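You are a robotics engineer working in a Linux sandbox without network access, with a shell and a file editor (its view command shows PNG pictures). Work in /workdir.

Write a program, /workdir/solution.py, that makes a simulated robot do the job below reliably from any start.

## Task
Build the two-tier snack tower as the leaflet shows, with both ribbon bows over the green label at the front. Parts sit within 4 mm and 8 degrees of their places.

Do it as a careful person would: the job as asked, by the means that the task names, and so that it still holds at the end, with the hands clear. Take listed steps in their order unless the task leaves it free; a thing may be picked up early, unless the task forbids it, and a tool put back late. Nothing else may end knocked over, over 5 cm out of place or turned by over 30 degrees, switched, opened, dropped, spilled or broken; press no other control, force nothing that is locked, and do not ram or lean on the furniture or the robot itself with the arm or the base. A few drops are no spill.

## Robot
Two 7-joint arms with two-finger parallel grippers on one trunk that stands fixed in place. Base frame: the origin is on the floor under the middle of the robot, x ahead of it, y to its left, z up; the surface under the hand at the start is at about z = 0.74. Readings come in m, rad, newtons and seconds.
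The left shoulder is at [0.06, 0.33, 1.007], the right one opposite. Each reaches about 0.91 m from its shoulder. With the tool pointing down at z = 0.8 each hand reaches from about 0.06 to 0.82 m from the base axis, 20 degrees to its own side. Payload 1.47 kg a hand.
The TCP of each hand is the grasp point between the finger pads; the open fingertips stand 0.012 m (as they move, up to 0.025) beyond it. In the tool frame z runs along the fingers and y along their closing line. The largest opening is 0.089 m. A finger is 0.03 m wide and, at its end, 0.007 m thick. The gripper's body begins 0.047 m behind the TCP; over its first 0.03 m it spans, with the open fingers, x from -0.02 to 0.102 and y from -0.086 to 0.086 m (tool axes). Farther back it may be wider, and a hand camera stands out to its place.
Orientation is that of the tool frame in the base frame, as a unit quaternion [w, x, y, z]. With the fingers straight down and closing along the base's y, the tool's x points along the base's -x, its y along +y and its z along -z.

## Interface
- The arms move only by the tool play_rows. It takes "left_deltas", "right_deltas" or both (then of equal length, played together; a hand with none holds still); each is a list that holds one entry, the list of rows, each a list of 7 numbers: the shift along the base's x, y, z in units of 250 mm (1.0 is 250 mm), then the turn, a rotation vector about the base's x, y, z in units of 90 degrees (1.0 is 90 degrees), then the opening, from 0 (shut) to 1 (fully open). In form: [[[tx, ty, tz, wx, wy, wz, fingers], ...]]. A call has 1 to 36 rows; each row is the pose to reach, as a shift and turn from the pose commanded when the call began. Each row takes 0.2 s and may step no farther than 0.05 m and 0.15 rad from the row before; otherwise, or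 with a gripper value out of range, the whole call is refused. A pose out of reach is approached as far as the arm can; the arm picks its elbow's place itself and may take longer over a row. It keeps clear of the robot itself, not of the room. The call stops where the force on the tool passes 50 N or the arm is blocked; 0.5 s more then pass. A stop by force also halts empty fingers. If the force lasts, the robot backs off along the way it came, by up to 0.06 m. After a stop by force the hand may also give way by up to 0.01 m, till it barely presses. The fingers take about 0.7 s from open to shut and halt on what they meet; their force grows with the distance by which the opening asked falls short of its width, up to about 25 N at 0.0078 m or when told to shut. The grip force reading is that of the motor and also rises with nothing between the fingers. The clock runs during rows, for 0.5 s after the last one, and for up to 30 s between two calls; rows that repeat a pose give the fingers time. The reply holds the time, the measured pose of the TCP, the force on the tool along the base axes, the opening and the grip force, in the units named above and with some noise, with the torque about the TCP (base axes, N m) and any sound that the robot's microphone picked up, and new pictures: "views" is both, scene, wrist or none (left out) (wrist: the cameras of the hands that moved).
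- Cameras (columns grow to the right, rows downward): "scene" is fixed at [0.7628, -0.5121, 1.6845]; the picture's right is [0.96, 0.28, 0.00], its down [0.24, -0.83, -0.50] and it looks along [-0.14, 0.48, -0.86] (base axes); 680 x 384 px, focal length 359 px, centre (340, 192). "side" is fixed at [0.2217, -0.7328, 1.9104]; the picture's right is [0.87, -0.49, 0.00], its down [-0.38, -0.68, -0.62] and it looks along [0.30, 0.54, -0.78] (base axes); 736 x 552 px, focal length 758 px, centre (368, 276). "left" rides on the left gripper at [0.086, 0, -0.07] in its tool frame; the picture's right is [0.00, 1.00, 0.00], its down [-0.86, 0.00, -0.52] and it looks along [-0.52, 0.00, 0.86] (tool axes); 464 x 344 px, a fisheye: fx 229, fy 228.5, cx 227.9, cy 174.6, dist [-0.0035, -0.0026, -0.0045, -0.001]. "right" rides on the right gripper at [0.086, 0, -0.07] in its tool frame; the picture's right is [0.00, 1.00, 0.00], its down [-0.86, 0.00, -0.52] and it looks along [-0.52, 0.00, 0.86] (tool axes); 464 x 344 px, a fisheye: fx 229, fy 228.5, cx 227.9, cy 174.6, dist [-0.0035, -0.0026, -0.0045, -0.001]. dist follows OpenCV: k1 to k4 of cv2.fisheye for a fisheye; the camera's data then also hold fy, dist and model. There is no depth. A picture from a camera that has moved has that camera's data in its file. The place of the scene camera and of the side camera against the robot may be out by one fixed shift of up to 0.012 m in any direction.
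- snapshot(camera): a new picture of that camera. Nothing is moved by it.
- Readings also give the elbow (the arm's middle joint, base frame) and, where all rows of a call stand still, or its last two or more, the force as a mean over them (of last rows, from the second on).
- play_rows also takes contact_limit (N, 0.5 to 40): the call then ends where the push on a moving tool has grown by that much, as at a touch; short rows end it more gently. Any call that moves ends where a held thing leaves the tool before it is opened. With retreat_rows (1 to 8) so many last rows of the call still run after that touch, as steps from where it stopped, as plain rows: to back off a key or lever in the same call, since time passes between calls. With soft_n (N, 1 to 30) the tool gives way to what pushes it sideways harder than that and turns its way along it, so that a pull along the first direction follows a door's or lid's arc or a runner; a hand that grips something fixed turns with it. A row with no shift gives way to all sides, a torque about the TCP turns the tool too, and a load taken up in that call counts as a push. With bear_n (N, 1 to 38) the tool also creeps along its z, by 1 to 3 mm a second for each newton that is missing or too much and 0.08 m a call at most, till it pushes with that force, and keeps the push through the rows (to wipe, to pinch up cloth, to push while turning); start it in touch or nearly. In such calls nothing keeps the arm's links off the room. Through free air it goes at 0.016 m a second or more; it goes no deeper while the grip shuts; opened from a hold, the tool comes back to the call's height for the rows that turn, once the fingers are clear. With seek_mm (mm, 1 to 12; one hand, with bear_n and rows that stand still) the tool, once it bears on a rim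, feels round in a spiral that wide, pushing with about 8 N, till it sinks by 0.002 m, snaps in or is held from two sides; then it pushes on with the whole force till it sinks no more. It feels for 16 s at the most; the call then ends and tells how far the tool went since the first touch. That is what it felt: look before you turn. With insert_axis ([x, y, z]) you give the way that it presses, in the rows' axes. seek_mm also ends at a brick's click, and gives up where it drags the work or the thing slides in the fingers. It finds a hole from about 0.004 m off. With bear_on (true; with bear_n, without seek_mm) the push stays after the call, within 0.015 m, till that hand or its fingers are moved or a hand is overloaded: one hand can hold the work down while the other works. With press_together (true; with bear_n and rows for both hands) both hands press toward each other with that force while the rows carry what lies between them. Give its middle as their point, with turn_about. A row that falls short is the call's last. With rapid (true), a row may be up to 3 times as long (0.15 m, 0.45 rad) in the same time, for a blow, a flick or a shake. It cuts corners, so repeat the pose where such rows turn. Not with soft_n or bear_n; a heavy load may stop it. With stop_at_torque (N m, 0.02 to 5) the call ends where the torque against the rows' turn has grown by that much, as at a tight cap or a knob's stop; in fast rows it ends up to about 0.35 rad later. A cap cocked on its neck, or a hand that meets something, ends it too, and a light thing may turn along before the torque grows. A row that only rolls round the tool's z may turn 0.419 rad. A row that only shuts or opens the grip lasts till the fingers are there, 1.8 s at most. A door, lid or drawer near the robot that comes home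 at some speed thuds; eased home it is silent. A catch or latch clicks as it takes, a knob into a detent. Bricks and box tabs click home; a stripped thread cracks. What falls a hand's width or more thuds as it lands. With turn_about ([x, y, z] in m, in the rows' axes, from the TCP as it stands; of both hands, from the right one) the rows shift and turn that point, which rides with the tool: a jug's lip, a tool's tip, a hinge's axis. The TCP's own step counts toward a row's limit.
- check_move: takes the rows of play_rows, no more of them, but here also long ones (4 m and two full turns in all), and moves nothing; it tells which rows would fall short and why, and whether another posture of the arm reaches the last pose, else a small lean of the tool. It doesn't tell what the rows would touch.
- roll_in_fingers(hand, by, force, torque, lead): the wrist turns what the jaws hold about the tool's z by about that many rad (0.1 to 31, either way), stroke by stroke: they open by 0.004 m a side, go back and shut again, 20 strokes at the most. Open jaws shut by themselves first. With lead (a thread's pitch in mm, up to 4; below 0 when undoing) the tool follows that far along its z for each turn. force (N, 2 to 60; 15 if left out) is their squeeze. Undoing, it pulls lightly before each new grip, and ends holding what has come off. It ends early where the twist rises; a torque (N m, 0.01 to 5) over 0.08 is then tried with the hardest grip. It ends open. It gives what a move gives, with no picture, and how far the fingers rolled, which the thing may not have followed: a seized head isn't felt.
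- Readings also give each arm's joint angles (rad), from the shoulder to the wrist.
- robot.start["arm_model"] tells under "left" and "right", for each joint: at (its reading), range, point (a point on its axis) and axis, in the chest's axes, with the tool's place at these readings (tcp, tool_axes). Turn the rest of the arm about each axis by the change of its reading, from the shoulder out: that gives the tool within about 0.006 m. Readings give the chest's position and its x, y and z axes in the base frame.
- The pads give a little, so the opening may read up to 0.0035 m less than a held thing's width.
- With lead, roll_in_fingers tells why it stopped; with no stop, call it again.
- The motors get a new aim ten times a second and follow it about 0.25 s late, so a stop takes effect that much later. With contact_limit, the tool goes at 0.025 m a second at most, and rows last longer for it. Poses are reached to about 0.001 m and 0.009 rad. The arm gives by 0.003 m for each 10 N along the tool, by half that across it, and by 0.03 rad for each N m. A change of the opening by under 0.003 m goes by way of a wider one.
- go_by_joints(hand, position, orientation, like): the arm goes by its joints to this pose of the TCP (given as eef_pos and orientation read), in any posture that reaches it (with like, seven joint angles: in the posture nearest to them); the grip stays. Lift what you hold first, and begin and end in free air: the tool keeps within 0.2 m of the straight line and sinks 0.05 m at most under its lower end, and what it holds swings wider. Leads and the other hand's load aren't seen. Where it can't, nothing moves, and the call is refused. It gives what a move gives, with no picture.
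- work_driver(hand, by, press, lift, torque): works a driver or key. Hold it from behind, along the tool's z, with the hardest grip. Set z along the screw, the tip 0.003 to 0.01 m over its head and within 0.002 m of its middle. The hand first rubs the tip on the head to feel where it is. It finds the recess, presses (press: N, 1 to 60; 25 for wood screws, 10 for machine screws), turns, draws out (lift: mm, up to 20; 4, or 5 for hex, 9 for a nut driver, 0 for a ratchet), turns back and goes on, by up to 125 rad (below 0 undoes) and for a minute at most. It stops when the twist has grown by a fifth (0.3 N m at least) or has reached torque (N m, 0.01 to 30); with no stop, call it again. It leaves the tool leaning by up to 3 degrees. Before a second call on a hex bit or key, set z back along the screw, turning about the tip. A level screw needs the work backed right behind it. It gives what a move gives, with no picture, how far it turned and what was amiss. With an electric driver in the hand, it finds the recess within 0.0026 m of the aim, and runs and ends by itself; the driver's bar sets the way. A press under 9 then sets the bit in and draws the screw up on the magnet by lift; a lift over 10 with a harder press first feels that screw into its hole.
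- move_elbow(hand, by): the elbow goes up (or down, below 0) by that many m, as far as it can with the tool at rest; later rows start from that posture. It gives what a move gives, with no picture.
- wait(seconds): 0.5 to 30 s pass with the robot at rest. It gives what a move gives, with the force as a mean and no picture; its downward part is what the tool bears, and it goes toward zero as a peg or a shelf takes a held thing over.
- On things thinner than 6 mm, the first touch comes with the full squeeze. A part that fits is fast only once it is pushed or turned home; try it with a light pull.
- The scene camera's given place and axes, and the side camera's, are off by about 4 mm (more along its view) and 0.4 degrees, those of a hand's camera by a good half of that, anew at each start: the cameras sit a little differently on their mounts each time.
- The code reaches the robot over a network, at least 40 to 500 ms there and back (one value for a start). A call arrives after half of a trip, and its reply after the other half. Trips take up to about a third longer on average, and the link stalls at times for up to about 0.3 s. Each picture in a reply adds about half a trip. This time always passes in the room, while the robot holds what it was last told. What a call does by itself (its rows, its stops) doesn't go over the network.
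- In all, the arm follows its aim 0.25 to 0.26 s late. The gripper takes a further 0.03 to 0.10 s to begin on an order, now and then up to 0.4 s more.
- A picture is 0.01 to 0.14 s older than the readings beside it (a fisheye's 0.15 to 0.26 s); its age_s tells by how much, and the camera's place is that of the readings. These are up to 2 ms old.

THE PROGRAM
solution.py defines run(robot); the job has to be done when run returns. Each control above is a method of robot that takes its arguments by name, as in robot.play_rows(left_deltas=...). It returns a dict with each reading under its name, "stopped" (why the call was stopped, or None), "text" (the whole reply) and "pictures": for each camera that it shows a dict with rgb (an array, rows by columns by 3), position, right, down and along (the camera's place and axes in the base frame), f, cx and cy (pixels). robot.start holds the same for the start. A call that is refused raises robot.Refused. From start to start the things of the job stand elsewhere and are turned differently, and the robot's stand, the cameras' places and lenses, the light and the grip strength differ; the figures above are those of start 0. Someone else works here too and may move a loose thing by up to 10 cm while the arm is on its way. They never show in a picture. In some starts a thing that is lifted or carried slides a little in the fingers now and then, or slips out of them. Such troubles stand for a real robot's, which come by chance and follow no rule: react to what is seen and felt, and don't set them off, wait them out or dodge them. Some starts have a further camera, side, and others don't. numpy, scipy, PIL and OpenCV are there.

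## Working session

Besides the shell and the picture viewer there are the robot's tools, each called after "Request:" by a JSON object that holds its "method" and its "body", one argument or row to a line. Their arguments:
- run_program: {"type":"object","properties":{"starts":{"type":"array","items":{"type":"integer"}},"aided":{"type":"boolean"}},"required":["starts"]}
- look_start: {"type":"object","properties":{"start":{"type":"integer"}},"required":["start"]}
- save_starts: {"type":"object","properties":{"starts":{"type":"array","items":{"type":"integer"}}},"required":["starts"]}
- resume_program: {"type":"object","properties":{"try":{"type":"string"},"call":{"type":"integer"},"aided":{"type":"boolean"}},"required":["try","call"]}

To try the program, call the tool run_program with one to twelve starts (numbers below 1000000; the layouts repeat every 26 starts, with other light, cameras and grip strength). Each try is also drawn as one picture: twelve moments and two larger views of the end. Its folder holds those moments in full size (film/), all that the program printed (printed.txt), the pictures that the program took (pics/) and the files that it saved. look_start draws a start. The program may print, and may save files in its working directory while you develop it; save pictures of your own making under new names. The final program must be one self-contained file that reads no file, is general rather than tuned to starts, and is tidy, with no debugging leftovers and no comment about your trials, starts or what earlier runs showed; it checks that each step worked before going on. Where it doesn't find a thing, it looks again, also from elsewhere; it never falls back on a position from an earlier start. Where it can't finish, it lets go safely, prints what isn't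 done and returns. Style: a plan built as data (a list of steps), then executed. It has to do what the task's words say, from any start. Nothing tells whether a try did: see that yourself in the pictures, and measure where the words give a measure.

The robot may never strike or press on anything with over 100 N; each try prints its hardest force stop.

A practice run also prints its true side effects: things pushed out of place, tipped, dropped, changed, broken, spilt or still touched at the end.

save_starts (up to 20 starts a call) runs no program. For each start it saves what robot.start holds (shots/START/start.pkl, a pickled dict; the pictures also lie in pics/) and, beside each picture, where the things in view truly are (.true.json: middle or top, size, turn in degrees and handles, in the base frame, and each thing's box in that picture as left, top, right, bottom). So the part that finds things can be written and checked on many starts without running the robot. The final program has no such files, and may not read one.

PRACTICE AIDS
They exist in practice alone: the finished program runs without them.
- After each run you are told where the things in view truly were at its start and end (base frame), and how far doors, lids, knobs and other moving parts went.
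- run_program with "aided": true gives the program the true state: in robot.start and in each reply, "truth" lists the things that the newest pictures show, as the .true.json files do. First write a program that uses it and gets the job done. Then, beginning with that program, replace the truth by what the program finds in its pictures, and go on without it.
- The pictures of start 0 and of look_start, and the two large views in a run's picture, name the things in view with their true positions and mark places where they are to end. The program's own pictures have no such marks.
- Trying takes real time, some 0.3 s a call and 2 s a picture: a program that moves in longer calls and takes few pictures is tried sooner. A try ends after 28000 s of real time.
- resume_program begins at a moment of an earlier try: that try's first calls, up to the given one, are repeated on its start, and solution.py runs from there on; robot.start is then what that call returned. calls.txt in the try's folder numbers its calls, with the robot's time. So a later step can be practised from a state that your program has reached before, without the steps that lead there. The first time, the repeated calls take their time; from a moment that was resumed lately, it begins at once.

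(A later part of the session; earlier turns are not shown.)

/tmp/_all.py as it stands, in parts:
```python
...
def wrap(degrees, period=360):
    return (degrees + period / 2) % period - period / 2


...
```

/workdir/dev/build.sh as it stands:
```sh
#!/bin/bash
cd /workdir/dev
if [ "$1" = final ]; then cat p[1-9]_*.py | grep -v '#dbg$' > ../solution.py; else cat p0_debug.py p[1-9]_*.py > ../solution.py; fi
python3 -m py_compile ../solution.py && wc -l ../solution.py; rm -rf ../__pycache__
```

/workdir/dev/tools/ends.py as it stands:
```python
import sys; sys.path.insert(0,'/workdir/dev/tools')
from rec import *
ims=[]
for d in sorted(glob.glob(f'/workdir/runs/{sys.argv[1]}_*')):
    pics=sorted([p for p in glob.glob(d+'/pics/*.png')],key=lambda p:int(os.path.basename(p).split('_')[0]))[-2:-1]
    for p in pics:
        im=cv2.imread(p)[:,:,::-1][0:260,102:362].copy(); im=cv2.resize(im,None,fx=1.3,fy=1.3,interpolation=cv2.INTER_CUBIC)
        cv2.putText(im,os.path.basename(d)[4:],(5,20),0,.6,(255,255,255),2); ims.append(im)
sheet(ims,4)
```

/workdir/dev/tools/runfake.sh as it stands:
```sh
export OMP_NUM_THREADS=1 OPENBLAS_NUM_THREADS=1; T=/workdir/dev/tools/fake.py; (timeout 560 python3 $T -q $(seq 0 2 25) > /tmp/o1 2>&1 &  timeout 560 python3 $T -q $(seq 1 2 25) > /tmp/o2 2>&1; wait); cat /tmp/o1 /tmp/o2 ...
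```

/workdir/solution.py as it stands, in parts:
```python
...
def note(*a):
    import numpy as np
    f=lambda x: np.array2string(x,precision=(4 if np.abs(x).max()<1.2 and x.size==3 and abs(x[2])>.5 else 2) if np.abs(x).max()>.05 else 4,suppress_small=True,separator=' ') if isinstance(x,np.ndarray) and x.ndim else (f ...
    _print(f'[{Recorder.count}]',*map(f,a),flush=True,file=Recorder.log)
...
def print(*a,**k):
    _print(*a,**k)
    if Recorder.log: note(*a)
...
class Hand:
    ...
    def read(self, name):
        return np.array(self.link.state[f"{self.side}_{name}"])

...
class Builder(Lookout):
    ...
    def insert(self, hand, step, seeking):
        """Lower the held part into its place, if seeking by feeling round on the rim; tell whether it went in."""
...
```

```bash
cd /workdir; grep -v follow runs/033_start149/notes.txt | cut -c1-120 | head -20; grep -h "Trouble" runs/032_start1{41,45}/notes.txt | cut -c1-150; grep -B4 "Trouble" runs/032_start145/notes.txt | cut -c1-150;  grep -B3 -A6 "Trouble" runs/032_start141/notes.txt | cut -c1-150; python3 dev/tools/ends.py 032
```

```text
[0] STEP find the parts 714
[0] STEP turn the base's label to the front 714
[0] STEP put a toffee bar at the front of the upper tier 714
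[0] fetch left toffee bar [0.9024 0.1974 0.775 ] slant 45 0.016 0.0122 1.58
[4] track toffee bar [ 0.41 -0.04  0.  ] 0.19 0.769 78
[8] gripped -0.0001 [ 0.18 -0.01 -0.13] 0.109 [-0.3 -0.1  0.3]
[10] set down [0.3913 0.0384 0.74  ] [0. 0. 1.] 45
[15] measure toffee bar [-5.4   0.31  3.89] 2.97 1 22
[15] set down [0.3913 0.0384 0.74  ] [ 0. -0.  1.] 42.1
[17] measure toffee bar [-0.5287  0.0502  0.6314] 0.797 1 22
[19] short left [0.     0.0006 0.0185] stopped in row 7 (left hand): the force on the tool changed by as much as was ask
[19] down at [0.08 0.55 1.78]
[23] track toffee bar [1.31 0.33 0.  ] 0.193 0.946 56
[30] STEP put a toffee bar at the front of the upper tier 766
[30] fetch left toffee bar [0.3926 0.0388 0.775 ] slant 8.54e-07 0.032 0.007 0.000458
[33] track toffee bar [ 0.43 -0.21  0.  ] 0.0954 1 60
[37] gripped 0 [ 0.36 -0.36  0.4 ] 0.149 [-0.7  0.7  0.2]
[41] measure toffee bar [0.12 0.38 1.29] 1.47 1 40
[45] INSERT put a toffee bar at the front of the upper tier [ 0.6917  0.3991 -0.7461] 0.195 [-0.6  0.8  2.7]
[49] track toffee bar [ 0.36 -0.17 -0.16] 0.139 0.903 31
[44] Trouble, turn the base's label to the front: the base is not where it was.
[315] Trouble, put a toffee bar at the left of the upper tier: the toffee bar cannot be gripped as planned.
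[311] track toffee bar [ 0.08 -1.44  0.27] 0.373 0.848 46
[311] STEP put a toffee bar at the left of the upper tier 542
[311] fetch left toffee bar [0.8216 0.4581 0.775 ] slant 15 0.032 0.004 3.03
[315] track toffee bar [ 0.37 -0.14  0.  ] 0.173 0.833 60
[315] Trouble, put a toffee bar at the left of the upper tier: the toffee bar cannot be gripped as planned.
[38] fetch right base [0.6428 0.0401 0.781 ] slant 0 0.033 0.006 1.55e-05
[42] track base [-0.05 -0.49  0.  ] 0.0561 1 356
[44] gone base [0.6427 0.0396 0.781 ] 13055 10212 0.142 310
[44] Trouble, turn the base's label to the front: the base is not where it was.
[52] gone base [0.6427 0.0396 0.781 ] 13966 7587 0.159 1152
[52] search base resting [0.5741 0.036  0.781 ] 1 3.46 0.99
[52] STEP turn the base's label to the front 127
[54] label -93.2 195 0
[54] fetch right base [0.5741 0.036  0.781 ] slant 0 0.033 0.006 3.9e-06
[57] track base [-0.27 -0.49  0.  ] 0.0322 0.992 359
```

View /tmp/v/a.png

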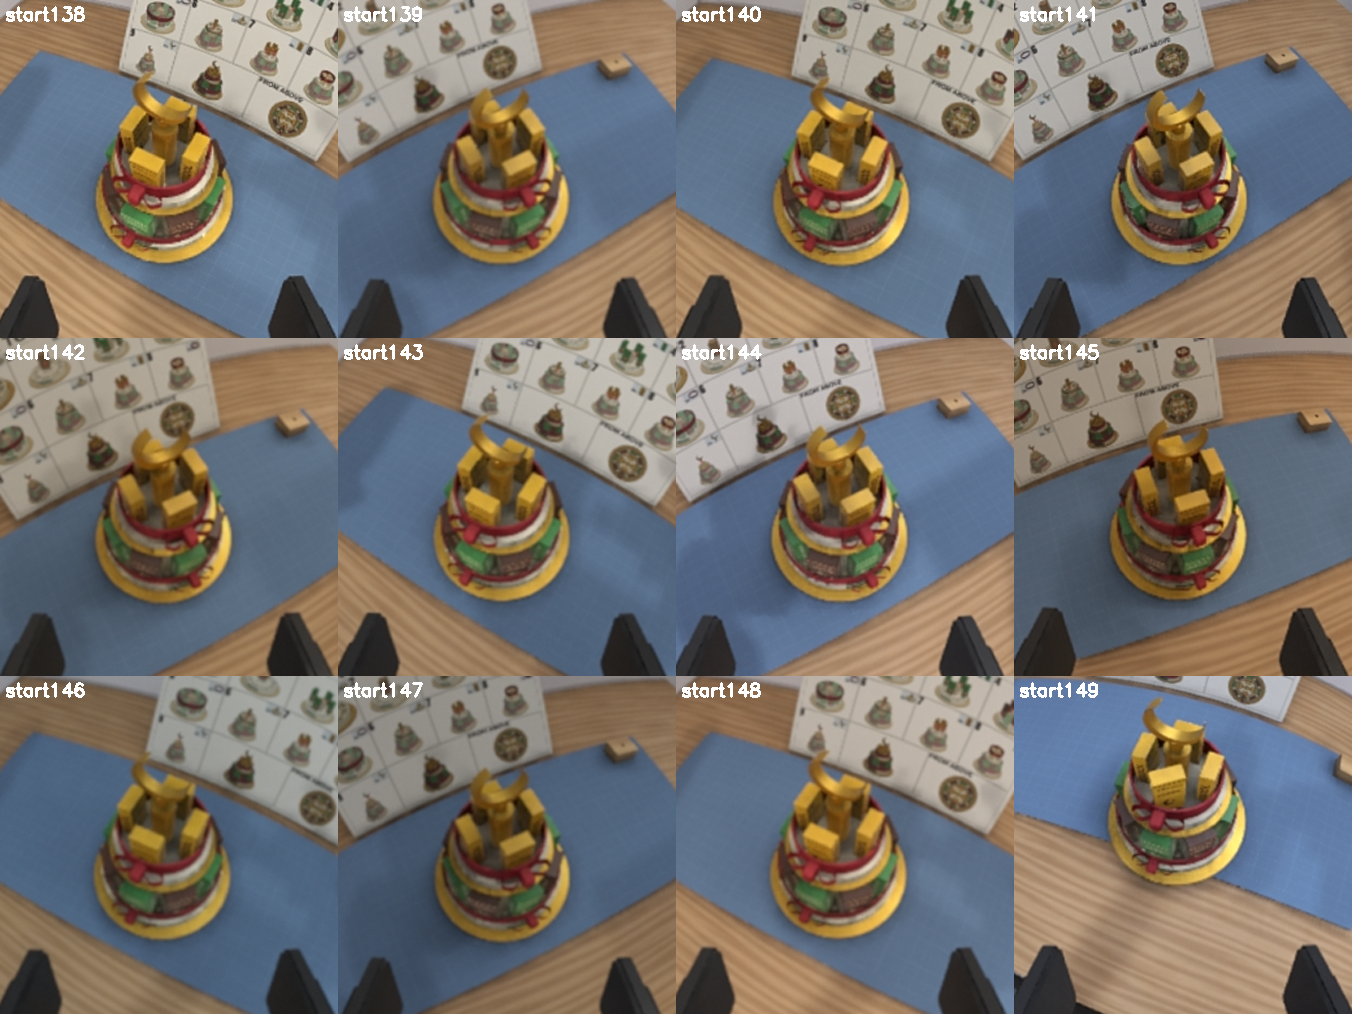

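```bash
cd /workdir/dev; ./build.sh >/dev/null; bash tools/runfake.sh | paste - - - | cut -c1-140; ./build.sh final; cp ../solution.py backup_final_0745.py; mkdir -p old/v0745; cp p*.py old/v0745/; cd ..; python3 -m py_compile solution.py; grep -n "note(\|#dbg\|Recorder\|SABOTAGE\|truth\|open(\|pickle" solution.py; python3 - <<'E'
import ast,collections,re
s=open('/workdir/solution.py').read(); t=ast.parse(s)
words=collections.Counter(re.findall(r'\w+',s))
names={n.name for n in ast.walk(t) if isinstance(n,(ast.FunctionDef,ast.ClassDef))}|{x.id for n in t.body if isinstance(n,ast.Assign) for y in n.targets for x in ast.walk(y) if isinstance(x,ast.Name)}|{(a.asname or a.name) for n in t.body if isinstance(n,(ast.Import,ast.ImportFrom)) for a in n.names}
print('used once:',[n for n in names if words[n]<2]); print('longest line',max(map(len,s.split('\n'))), sum(len(l)>130 for l in s.split('\n')))
E
grep -n "^ *#" solution.py | cut -c1-150; sed -n 1,32p solution.py
```

```text
Traceback (most recent call last):	  File "/workdir/dev/tools/fake.py", line 60, in <module>	    try: left=b.build(); b.withdraw()
== 0: left 1 picks 1 x0 cpu 1 clock 32	Traceback (most recent call last):	  File "/workdir/dev/tools/fake.py", line 60, in <module>
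    try: left=b.build(); b.withdraw()	== 2: left 1 picks 1 x0 cpu 1 clock 31	Traceback (most recent call last):
  File "/workdir/dev/tools/fake.py", line 60, in <module>	    try: left=b.build(); b.withdraw()	== 4: left 1 picks 1 x0 cpu 1 clock 31
Traceback (most recent call last):	  File "/workdir/dev/tools/fake.py", line 60, in <module>	    try: left=b.build(); b.withdraw()
== 6: left 1 picks 1 x0 cpu 1 clock 28	Traceback (most recent call last):	  File "/workdir/dev/tools/fake.py", line 60, in <module>
    try: left=b.build(); b.withdraw()	== 8: left 1 picks 1 x0 cpu 1 clock 29	Traceback (most recent call last):
  File "/workdir/dev/tools/fake.py", line 60, in <module>	    try: left=b.build(); b.withdraw()	== 10: left 1 picks 1 x0 cpu 1 clock 31
Traceback (most recent call last):	  File "/workdir/dev/tools/fake.py", line 60, in <module>	    try: left=b.build(); b.withdraw()
== 12: left 1 picks 2 x0 cpu 1 clock 46	Traceback (most recent call last):	  File "/workdir/dev/tools/fake.py", line 60, in <module>
    try: left=b.build(); b.withdraw()	== 14: left 1 picks 1 x0 cpu 1 clock 36	Traceback (most recent call last):
  File "/workdir/dev/tools/fake.py", line 60, in <module>	    try: left=b.build(); b.withdraw()	== 16: left 1 picks 1 x0 cpu 1 clock 34
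Traceback (most recent call last):	  File "/workdir/dev/tools/fake.py", line 60, in <module>	    try: left=b.build(); b.withdraw()
== 18: left 1 picks 1 x0 cpu 1 clock 31	Traceback (most recent call last):	  File "/workdir/dev/tools/fake.py", line 60, in <module>
    try: left=b.build(); b.withdraw()	== 20: left 1 picks 1 x0 cpu 1 clock 34	Traceback (most recent call last):
  File "/workdir/dev/tools/fake.py", line 60, in <module>	    try: left=b.build(); b.withdraw()	== 22: left 1 picks 1 x0 cpu 1 clock 36
Traceback (most recent call last):	  File "/workdir/dev/tools/fake.py", line 60, in <module>	    try: left=b.build(); b.withdraw()
== 24: left 1 picks 2 x0 cpu 1 clock 51	Traceback (most recent call last):	  File "/workdir/dev/tools/fake.py", line 60, in <module>
    try: left=b.build(); b.withdraw()	== 1: left 1 picks 2 x0 cpu 1 clock 48	Traceback (most recent call last):
  File "/workdir/dev/tools/fake.py", line 60, in <module>	    try: left=b.build(); b.withdraw()	== 3: left 1 picks 1 x0 cpu 1 clock 30
Traceback (most recent call last):	  File "/workdir/dev/tools/fake.py", line 60, in <module>	    try: left=b.build(); b.withdraw()
== 5: left 1 picks 2 x0 cpu 1 clock 56	Traceback (most recent call last):	  File "/workdir/dev/tools/fake.py", line 60, in <module>
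    try: left=b.build(); b.withdraw()	== 7: left 1 picks 1 x0 cpu 1 clock 32	Traceback (most recent call last):
  File "/workdir/dev/tools/fake.py", line 60, in <module>	    try: left=b.build(); b.withdraw()	== 9: left 1 picks 1 x1 cpu 2 clock 35
Traceback (most recent call last):	  File "/workdir/dev/tools/fake.py", line 60, in <module>	    try: left=b.build(); b.withdraw()
== 11: left 1 picks 2 x0 cpu 1 clock 54	Traceback (most recent call last):	  File "/workdir/dev/tools/fake.py", line 60, in <module>
    try: left=b.build(); b.withdraw()	== 13: left 1 picks 1 x0 cpu 1 clock 30	Traceback (most recent call last):
  File "/workdir/dev/tools/fake.py", line 60, in <module>	    try: left=b.build(); b.withdraw()	== 15: left 1 picks 1 x0 cpu 2 clock 35
Traceback (most recent call last):	  File "/workdir/dev/tools/fake.py", line 60, in <module>	    try: left=b.build(); b.withdraw()
== 17: left 1 picks 1 x0 cpu 1 clock 28	Traceback (most recent call last):	  File "/workdir/dev/tools/fake.py", line 60, in <module>
    try: left=b.build(); b.withdraw()	== 19: left 1 picks 2 x0 cpu 1 clock 53	Traceback (most recent call last):
  File "/workdir/dev/tools/fake.py", line 60, in <module>	    try: left=b.build(); b.withdraw()	== 21: left 1 picks 1 x0 cpu 1 clock 29
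Traceback (most recent call last):	  File "/workdir/dev/tools/fake.py", line 60, in <module>	    try: left=b.build(); b.withdraw()
== 23: left 1 picks 2 x0 cpu 1 clock 55	Traceback (most recent call last):	  File "/workdir/dev/tools/fake.py", line 60, in <module>
    try: left=b.build(); b.withdraw()	== 25: left 1 picks 1 x0 cpu 1 clock 32	
2347 ../solution.py
used once: ['run', 'wrap', '__post_init__']
longest line 138 7
20:# ---------------------------------------------------------------- poses and solids
134:# ---------------------------------------------------------------- the robot's shape
267:# ---------------------------------------------------------------- pictures
414:# ---------------------------------------------------------------- the parts' shapes
624:# ---------------------------------------------------------------- fitting shapes to pictures
848:# ---------------------------------------------------------------- what stands where
854:# How high above the table a fallen thing lies on these parts of the tower.
1176:# ---------------------------------------------------------------- moving a hand
1180:# The robot halts an arm that comes about this near to the other one.
1409:# ---------------------------------------------------------------- choosing grips and routes
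1830:# ---------------------------------------------------------------- the plan
1878:# The hands' cameras survey the table from these places, counted from the mat's middle: x, y, heading, tilt.
1887:# ---------------------------------------------------------------- looking about
2024:# ---------------------------------------------------------------- building
"""Builds the two-tier snack tower of the leaflet.

The hand cameras find every part by fitting its shape to the pictures. PLAN lists the
leaflet's steps; each one picks a part, measures how it sits in the fingers, sets it in
its place and checks the result. Lengths are in metres, and a pose is a 4 x 4 matrix in
the robot's base frame.
"""
import collections
import contextlib
import functools
import itertools
import math
from dataclasses import dataclass, field

import cv2
import numpy as np
from scipy import ndimage
from scipy.spatial.transform import Rotation

# ---------------------------------------------------------------- poses and solids

X, Y, Z = np.eye(3)


def pose(position=(0, 0, 0), axes=np.eye(3)):
    out = np.eye(4)
    out[:3, :3], out[:3, 3] = axes, position
    return out


def shift(x=0.0, y=0.0, z=0.0):
    return pose((x, y, z))
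```

```bash
cd /workdir/dev; cat tools/runfake.sh; sed -n 30,66p tools/fake.py | cut -c1-200; grep -n "def wrap" -A3 p*.py; grep -c "wrap(" p*.py tools/*.py | grep -v ":0"
```

```text
export OMP_NUM_THREADS=1 OPENBLAS_NUM_THREADS=1; T=/workdir/dev/tools/fake.py; (timeout 560 python3 $T -q $(seq 0 2 25) > /tmp/o1 2>&1 &  timeout 560 python3 $T -q $(seq 1 2 25) > /tmp/o2 2>&1; wait); cat /tmp/o1 /tmp/o2 | awk '/^==/{print; n=0; next} /Not done/{next} {if(n++<3) print substr($0,1,150)}'
        for r in rows:
            if not np.any(r[:6]): continue
            T=pose(T0[:3,3]+r[:3]*.25,Rotation.from_rotvec(r[3:6]*np.pi/2).as_matrix()@T0[:3,:3])
            (q,),(c,)=s.arm[h].solve(T,s.st[f'{h}_joint angles'])
            if not np.isfinite(c): print('   UNREACHED',h,T[:3,3]); break
            s.put(h,T,q)
        s.st={**s.st,f'{h}_gripper_width':rows[-1,6]*.089 or s.w}; return {**s.st,'stopped':'touch'} if a.get('contact_limit')==2 else s.st
    def snapshot(s,**a): return s.st
class B(Builder):
    def check_tower(s,step): pass
    def survey(s,step): s.scene.mat,s.scene.things=layout(s.n)
    def look(s,hand): return None
    def inspect(s,hand): return None
    def track(s,*a): return True
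    def measure(s,*a): return 0
    def find_label(s):
        frame=s.scene.one(BASE).frame; place=apply(frame,(-.24,0,.27))
        if not s.look_from(min(s.hands,key=lambda h:np.linalg.norm(h.arm.shoulder-place)),place,0,30+15*frame[0,0]): print('   NOLABELVIEW')
    def refresh(s,*p): pass
    def doubt(s,*p): pass
    def fetch(s,pick): s.link.robot.w=pick.grip.width; s.picks+=1; return super().fetch(pick)
env.lettering=lambda *a:0; Scene.orient=lambda *a:None; Scene.follow=lambda *a:True
if __name__=='__main__':
    quiet='-q' in sys.argv
    if quiet:
        def note_(*a):
            if a[0] in('refused','short') and 'touch' not in map(str,a): note(*a)
        env.note=note_
    for n in [int(a) for a in sys.argv[1:] if a!='-q']:
        t0=time.process_time(); b=B(Fake(start_of(n))); b.n=n; b.picks=0
        try: left=b.build(); b.withdraw()
        except Exception: traceback.print_exc(); left=['crash']
        print(f'== {n}: left {len(left)} picks {b.picks} x{getattr(b.link.robot,"cross",0)} cpu {time.process_time()-t0:.0f} clock {b.link.state["clock"]:.0f}',flush=True)
p1_geometry.py:60:def wrap(degrees, period=360):
p1_geometry.py-61-    return (degrees + period / 2) % period - period / 2
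p1_geometry.py-62-
p1_geometry.py-63-
p1_geometry.py:1
tools/exp1.py:3
tools/exp2.py:1
```

```bash
cd /workdir/dev; sed -i 's/def track(s,\*a): return True/def track(s,*a,**k): return True/' tools/fake.py; python3 - <<'E'
import sys; sys.path.insert(0,'/workdir/dev/tools'); from ed import *
sub('p1','''def wrap(degrees, period=360):
    return (degrees + period / 2) % period - period / 2


''','')
E
./build.sh >/dev/null; bash tools/runfake.sh | cut -c1-34 | paste - - - -; ./build.sh final; cp ../solution.py backup_final_0745.py; cp p*.py old/v0745/; python3 -m py_compile ../solution.py
```

```text
== 0: left 0 picks 18 x0 cpu 12 cl	== 2: left 0 picks 18 x0 cpu 12 cl	== 4: left 0 picks 25 x1 cpu 22 cl	== 6: left 0 picks 20 x0 cpu 16 cl
== 8: left 0 picks 22 x0 cpu 20 cl	== 10: left 0 picks 20 x1 cpu 15 c	== 12: left 0 picks 18 x0 cpu 14 c	== 14: left 0 picks 20 x0 cpu 14 c
== 16: left 0 picks 19 x0 cpu 14 c	== 18: left 0 picks 20 x0 cpu 16 c	== 20: left 0 picks 18 x0 cpu 13 c	== 22: left 0 picks 21 x0 cpu 16 c
== 24: left 0 picks 22 x0 cpu 22 c	== 1: left 0 picks 18 x0 cpu 13 cl	== 3: left 0 picks 25 x0 cpu 23 cl	== 5: left 0 picks 20 x0 cpu 12 cl
== 7: left 0 picks 19 x0 cpu 14 cl	== 9: left 0 picks 21 x1 cpu 16 cl	== 11: left 0 picks 21 x0 cpu 15 c	== 13: left 0 picks 23 x1 cpu 21 c
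== 15: left 0 picks 20 x0 cpu 16 c	== 17: left 0 picks 18 x0 cpu 13 c	== 19: left 0 picks 22 x1 cpu 19 c	== 21: left 0 picks 20 x0 cpu 15 c
== 23: left 0 picks 20 x0 cpu 14 c	== 25: left 0 picks 22 x1 cpu 17 c		
2343 ../solution.py
```

```bash
cd /workdir; python3 - <<'E'
import ast,builtins
s=open('/workdir/solution.py').read(); t=ast.parse(s)
# locals that are assigned but never read, and names that are read but never defined
defined=set(dir(builtins))
for n in ast.walk(t):
    if isinstance(n,(ast.FunctionDef,ast.ClassDef)): defined.add(n.name)
    if isinstance(n,ast.Name) and isinstance(n.ctx,ast.Store): defined.add(n.id)
    if isinstance(n,ast.arg): defined.add(n.arg)
    if isinstance(n,ast.ExceptHandler) and n.name: defined.add(n.name)
    if isinstance(n,(ast.Import,ast.ImportFrom)): defined|={(a.asname or a.name) for a in n.names}
print('undefined',{n.id for n in ast.walk(t) if isinstance(n,ast.Name) and n.id not in defined})
for f in ast.walk(t):
    if isinstance(f,ast.FunctionDef):
        st={n.id for n in ast.walk(f) if isinstance(n,ast.Name) and isinstance(n.ctx,ast.Store)}|{a.arg for a in f.args.args}
        ld={n.id for n in ast.walk(f) if isinstance(n,ast.Name) and isinstance(n.ctx,ast.Load)}
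        if st-ld-{'_','self'}: print(f.name,st-ld-{'_','self'})
E
```

```text
undefined set()
survey {'step'}
turn_base {'step'}
check_tower {'step'}
```

```bash
cd /workdir; cmp solution.py dev/backup_final_0745.py && echo same; wc -l solution.py; grep -c "note(\|#dbg\|Recorder" solution.py; ls runs | tail -3
```

```text
same
2343 solution.py
0
032_start148
032_start149
033_start149
```

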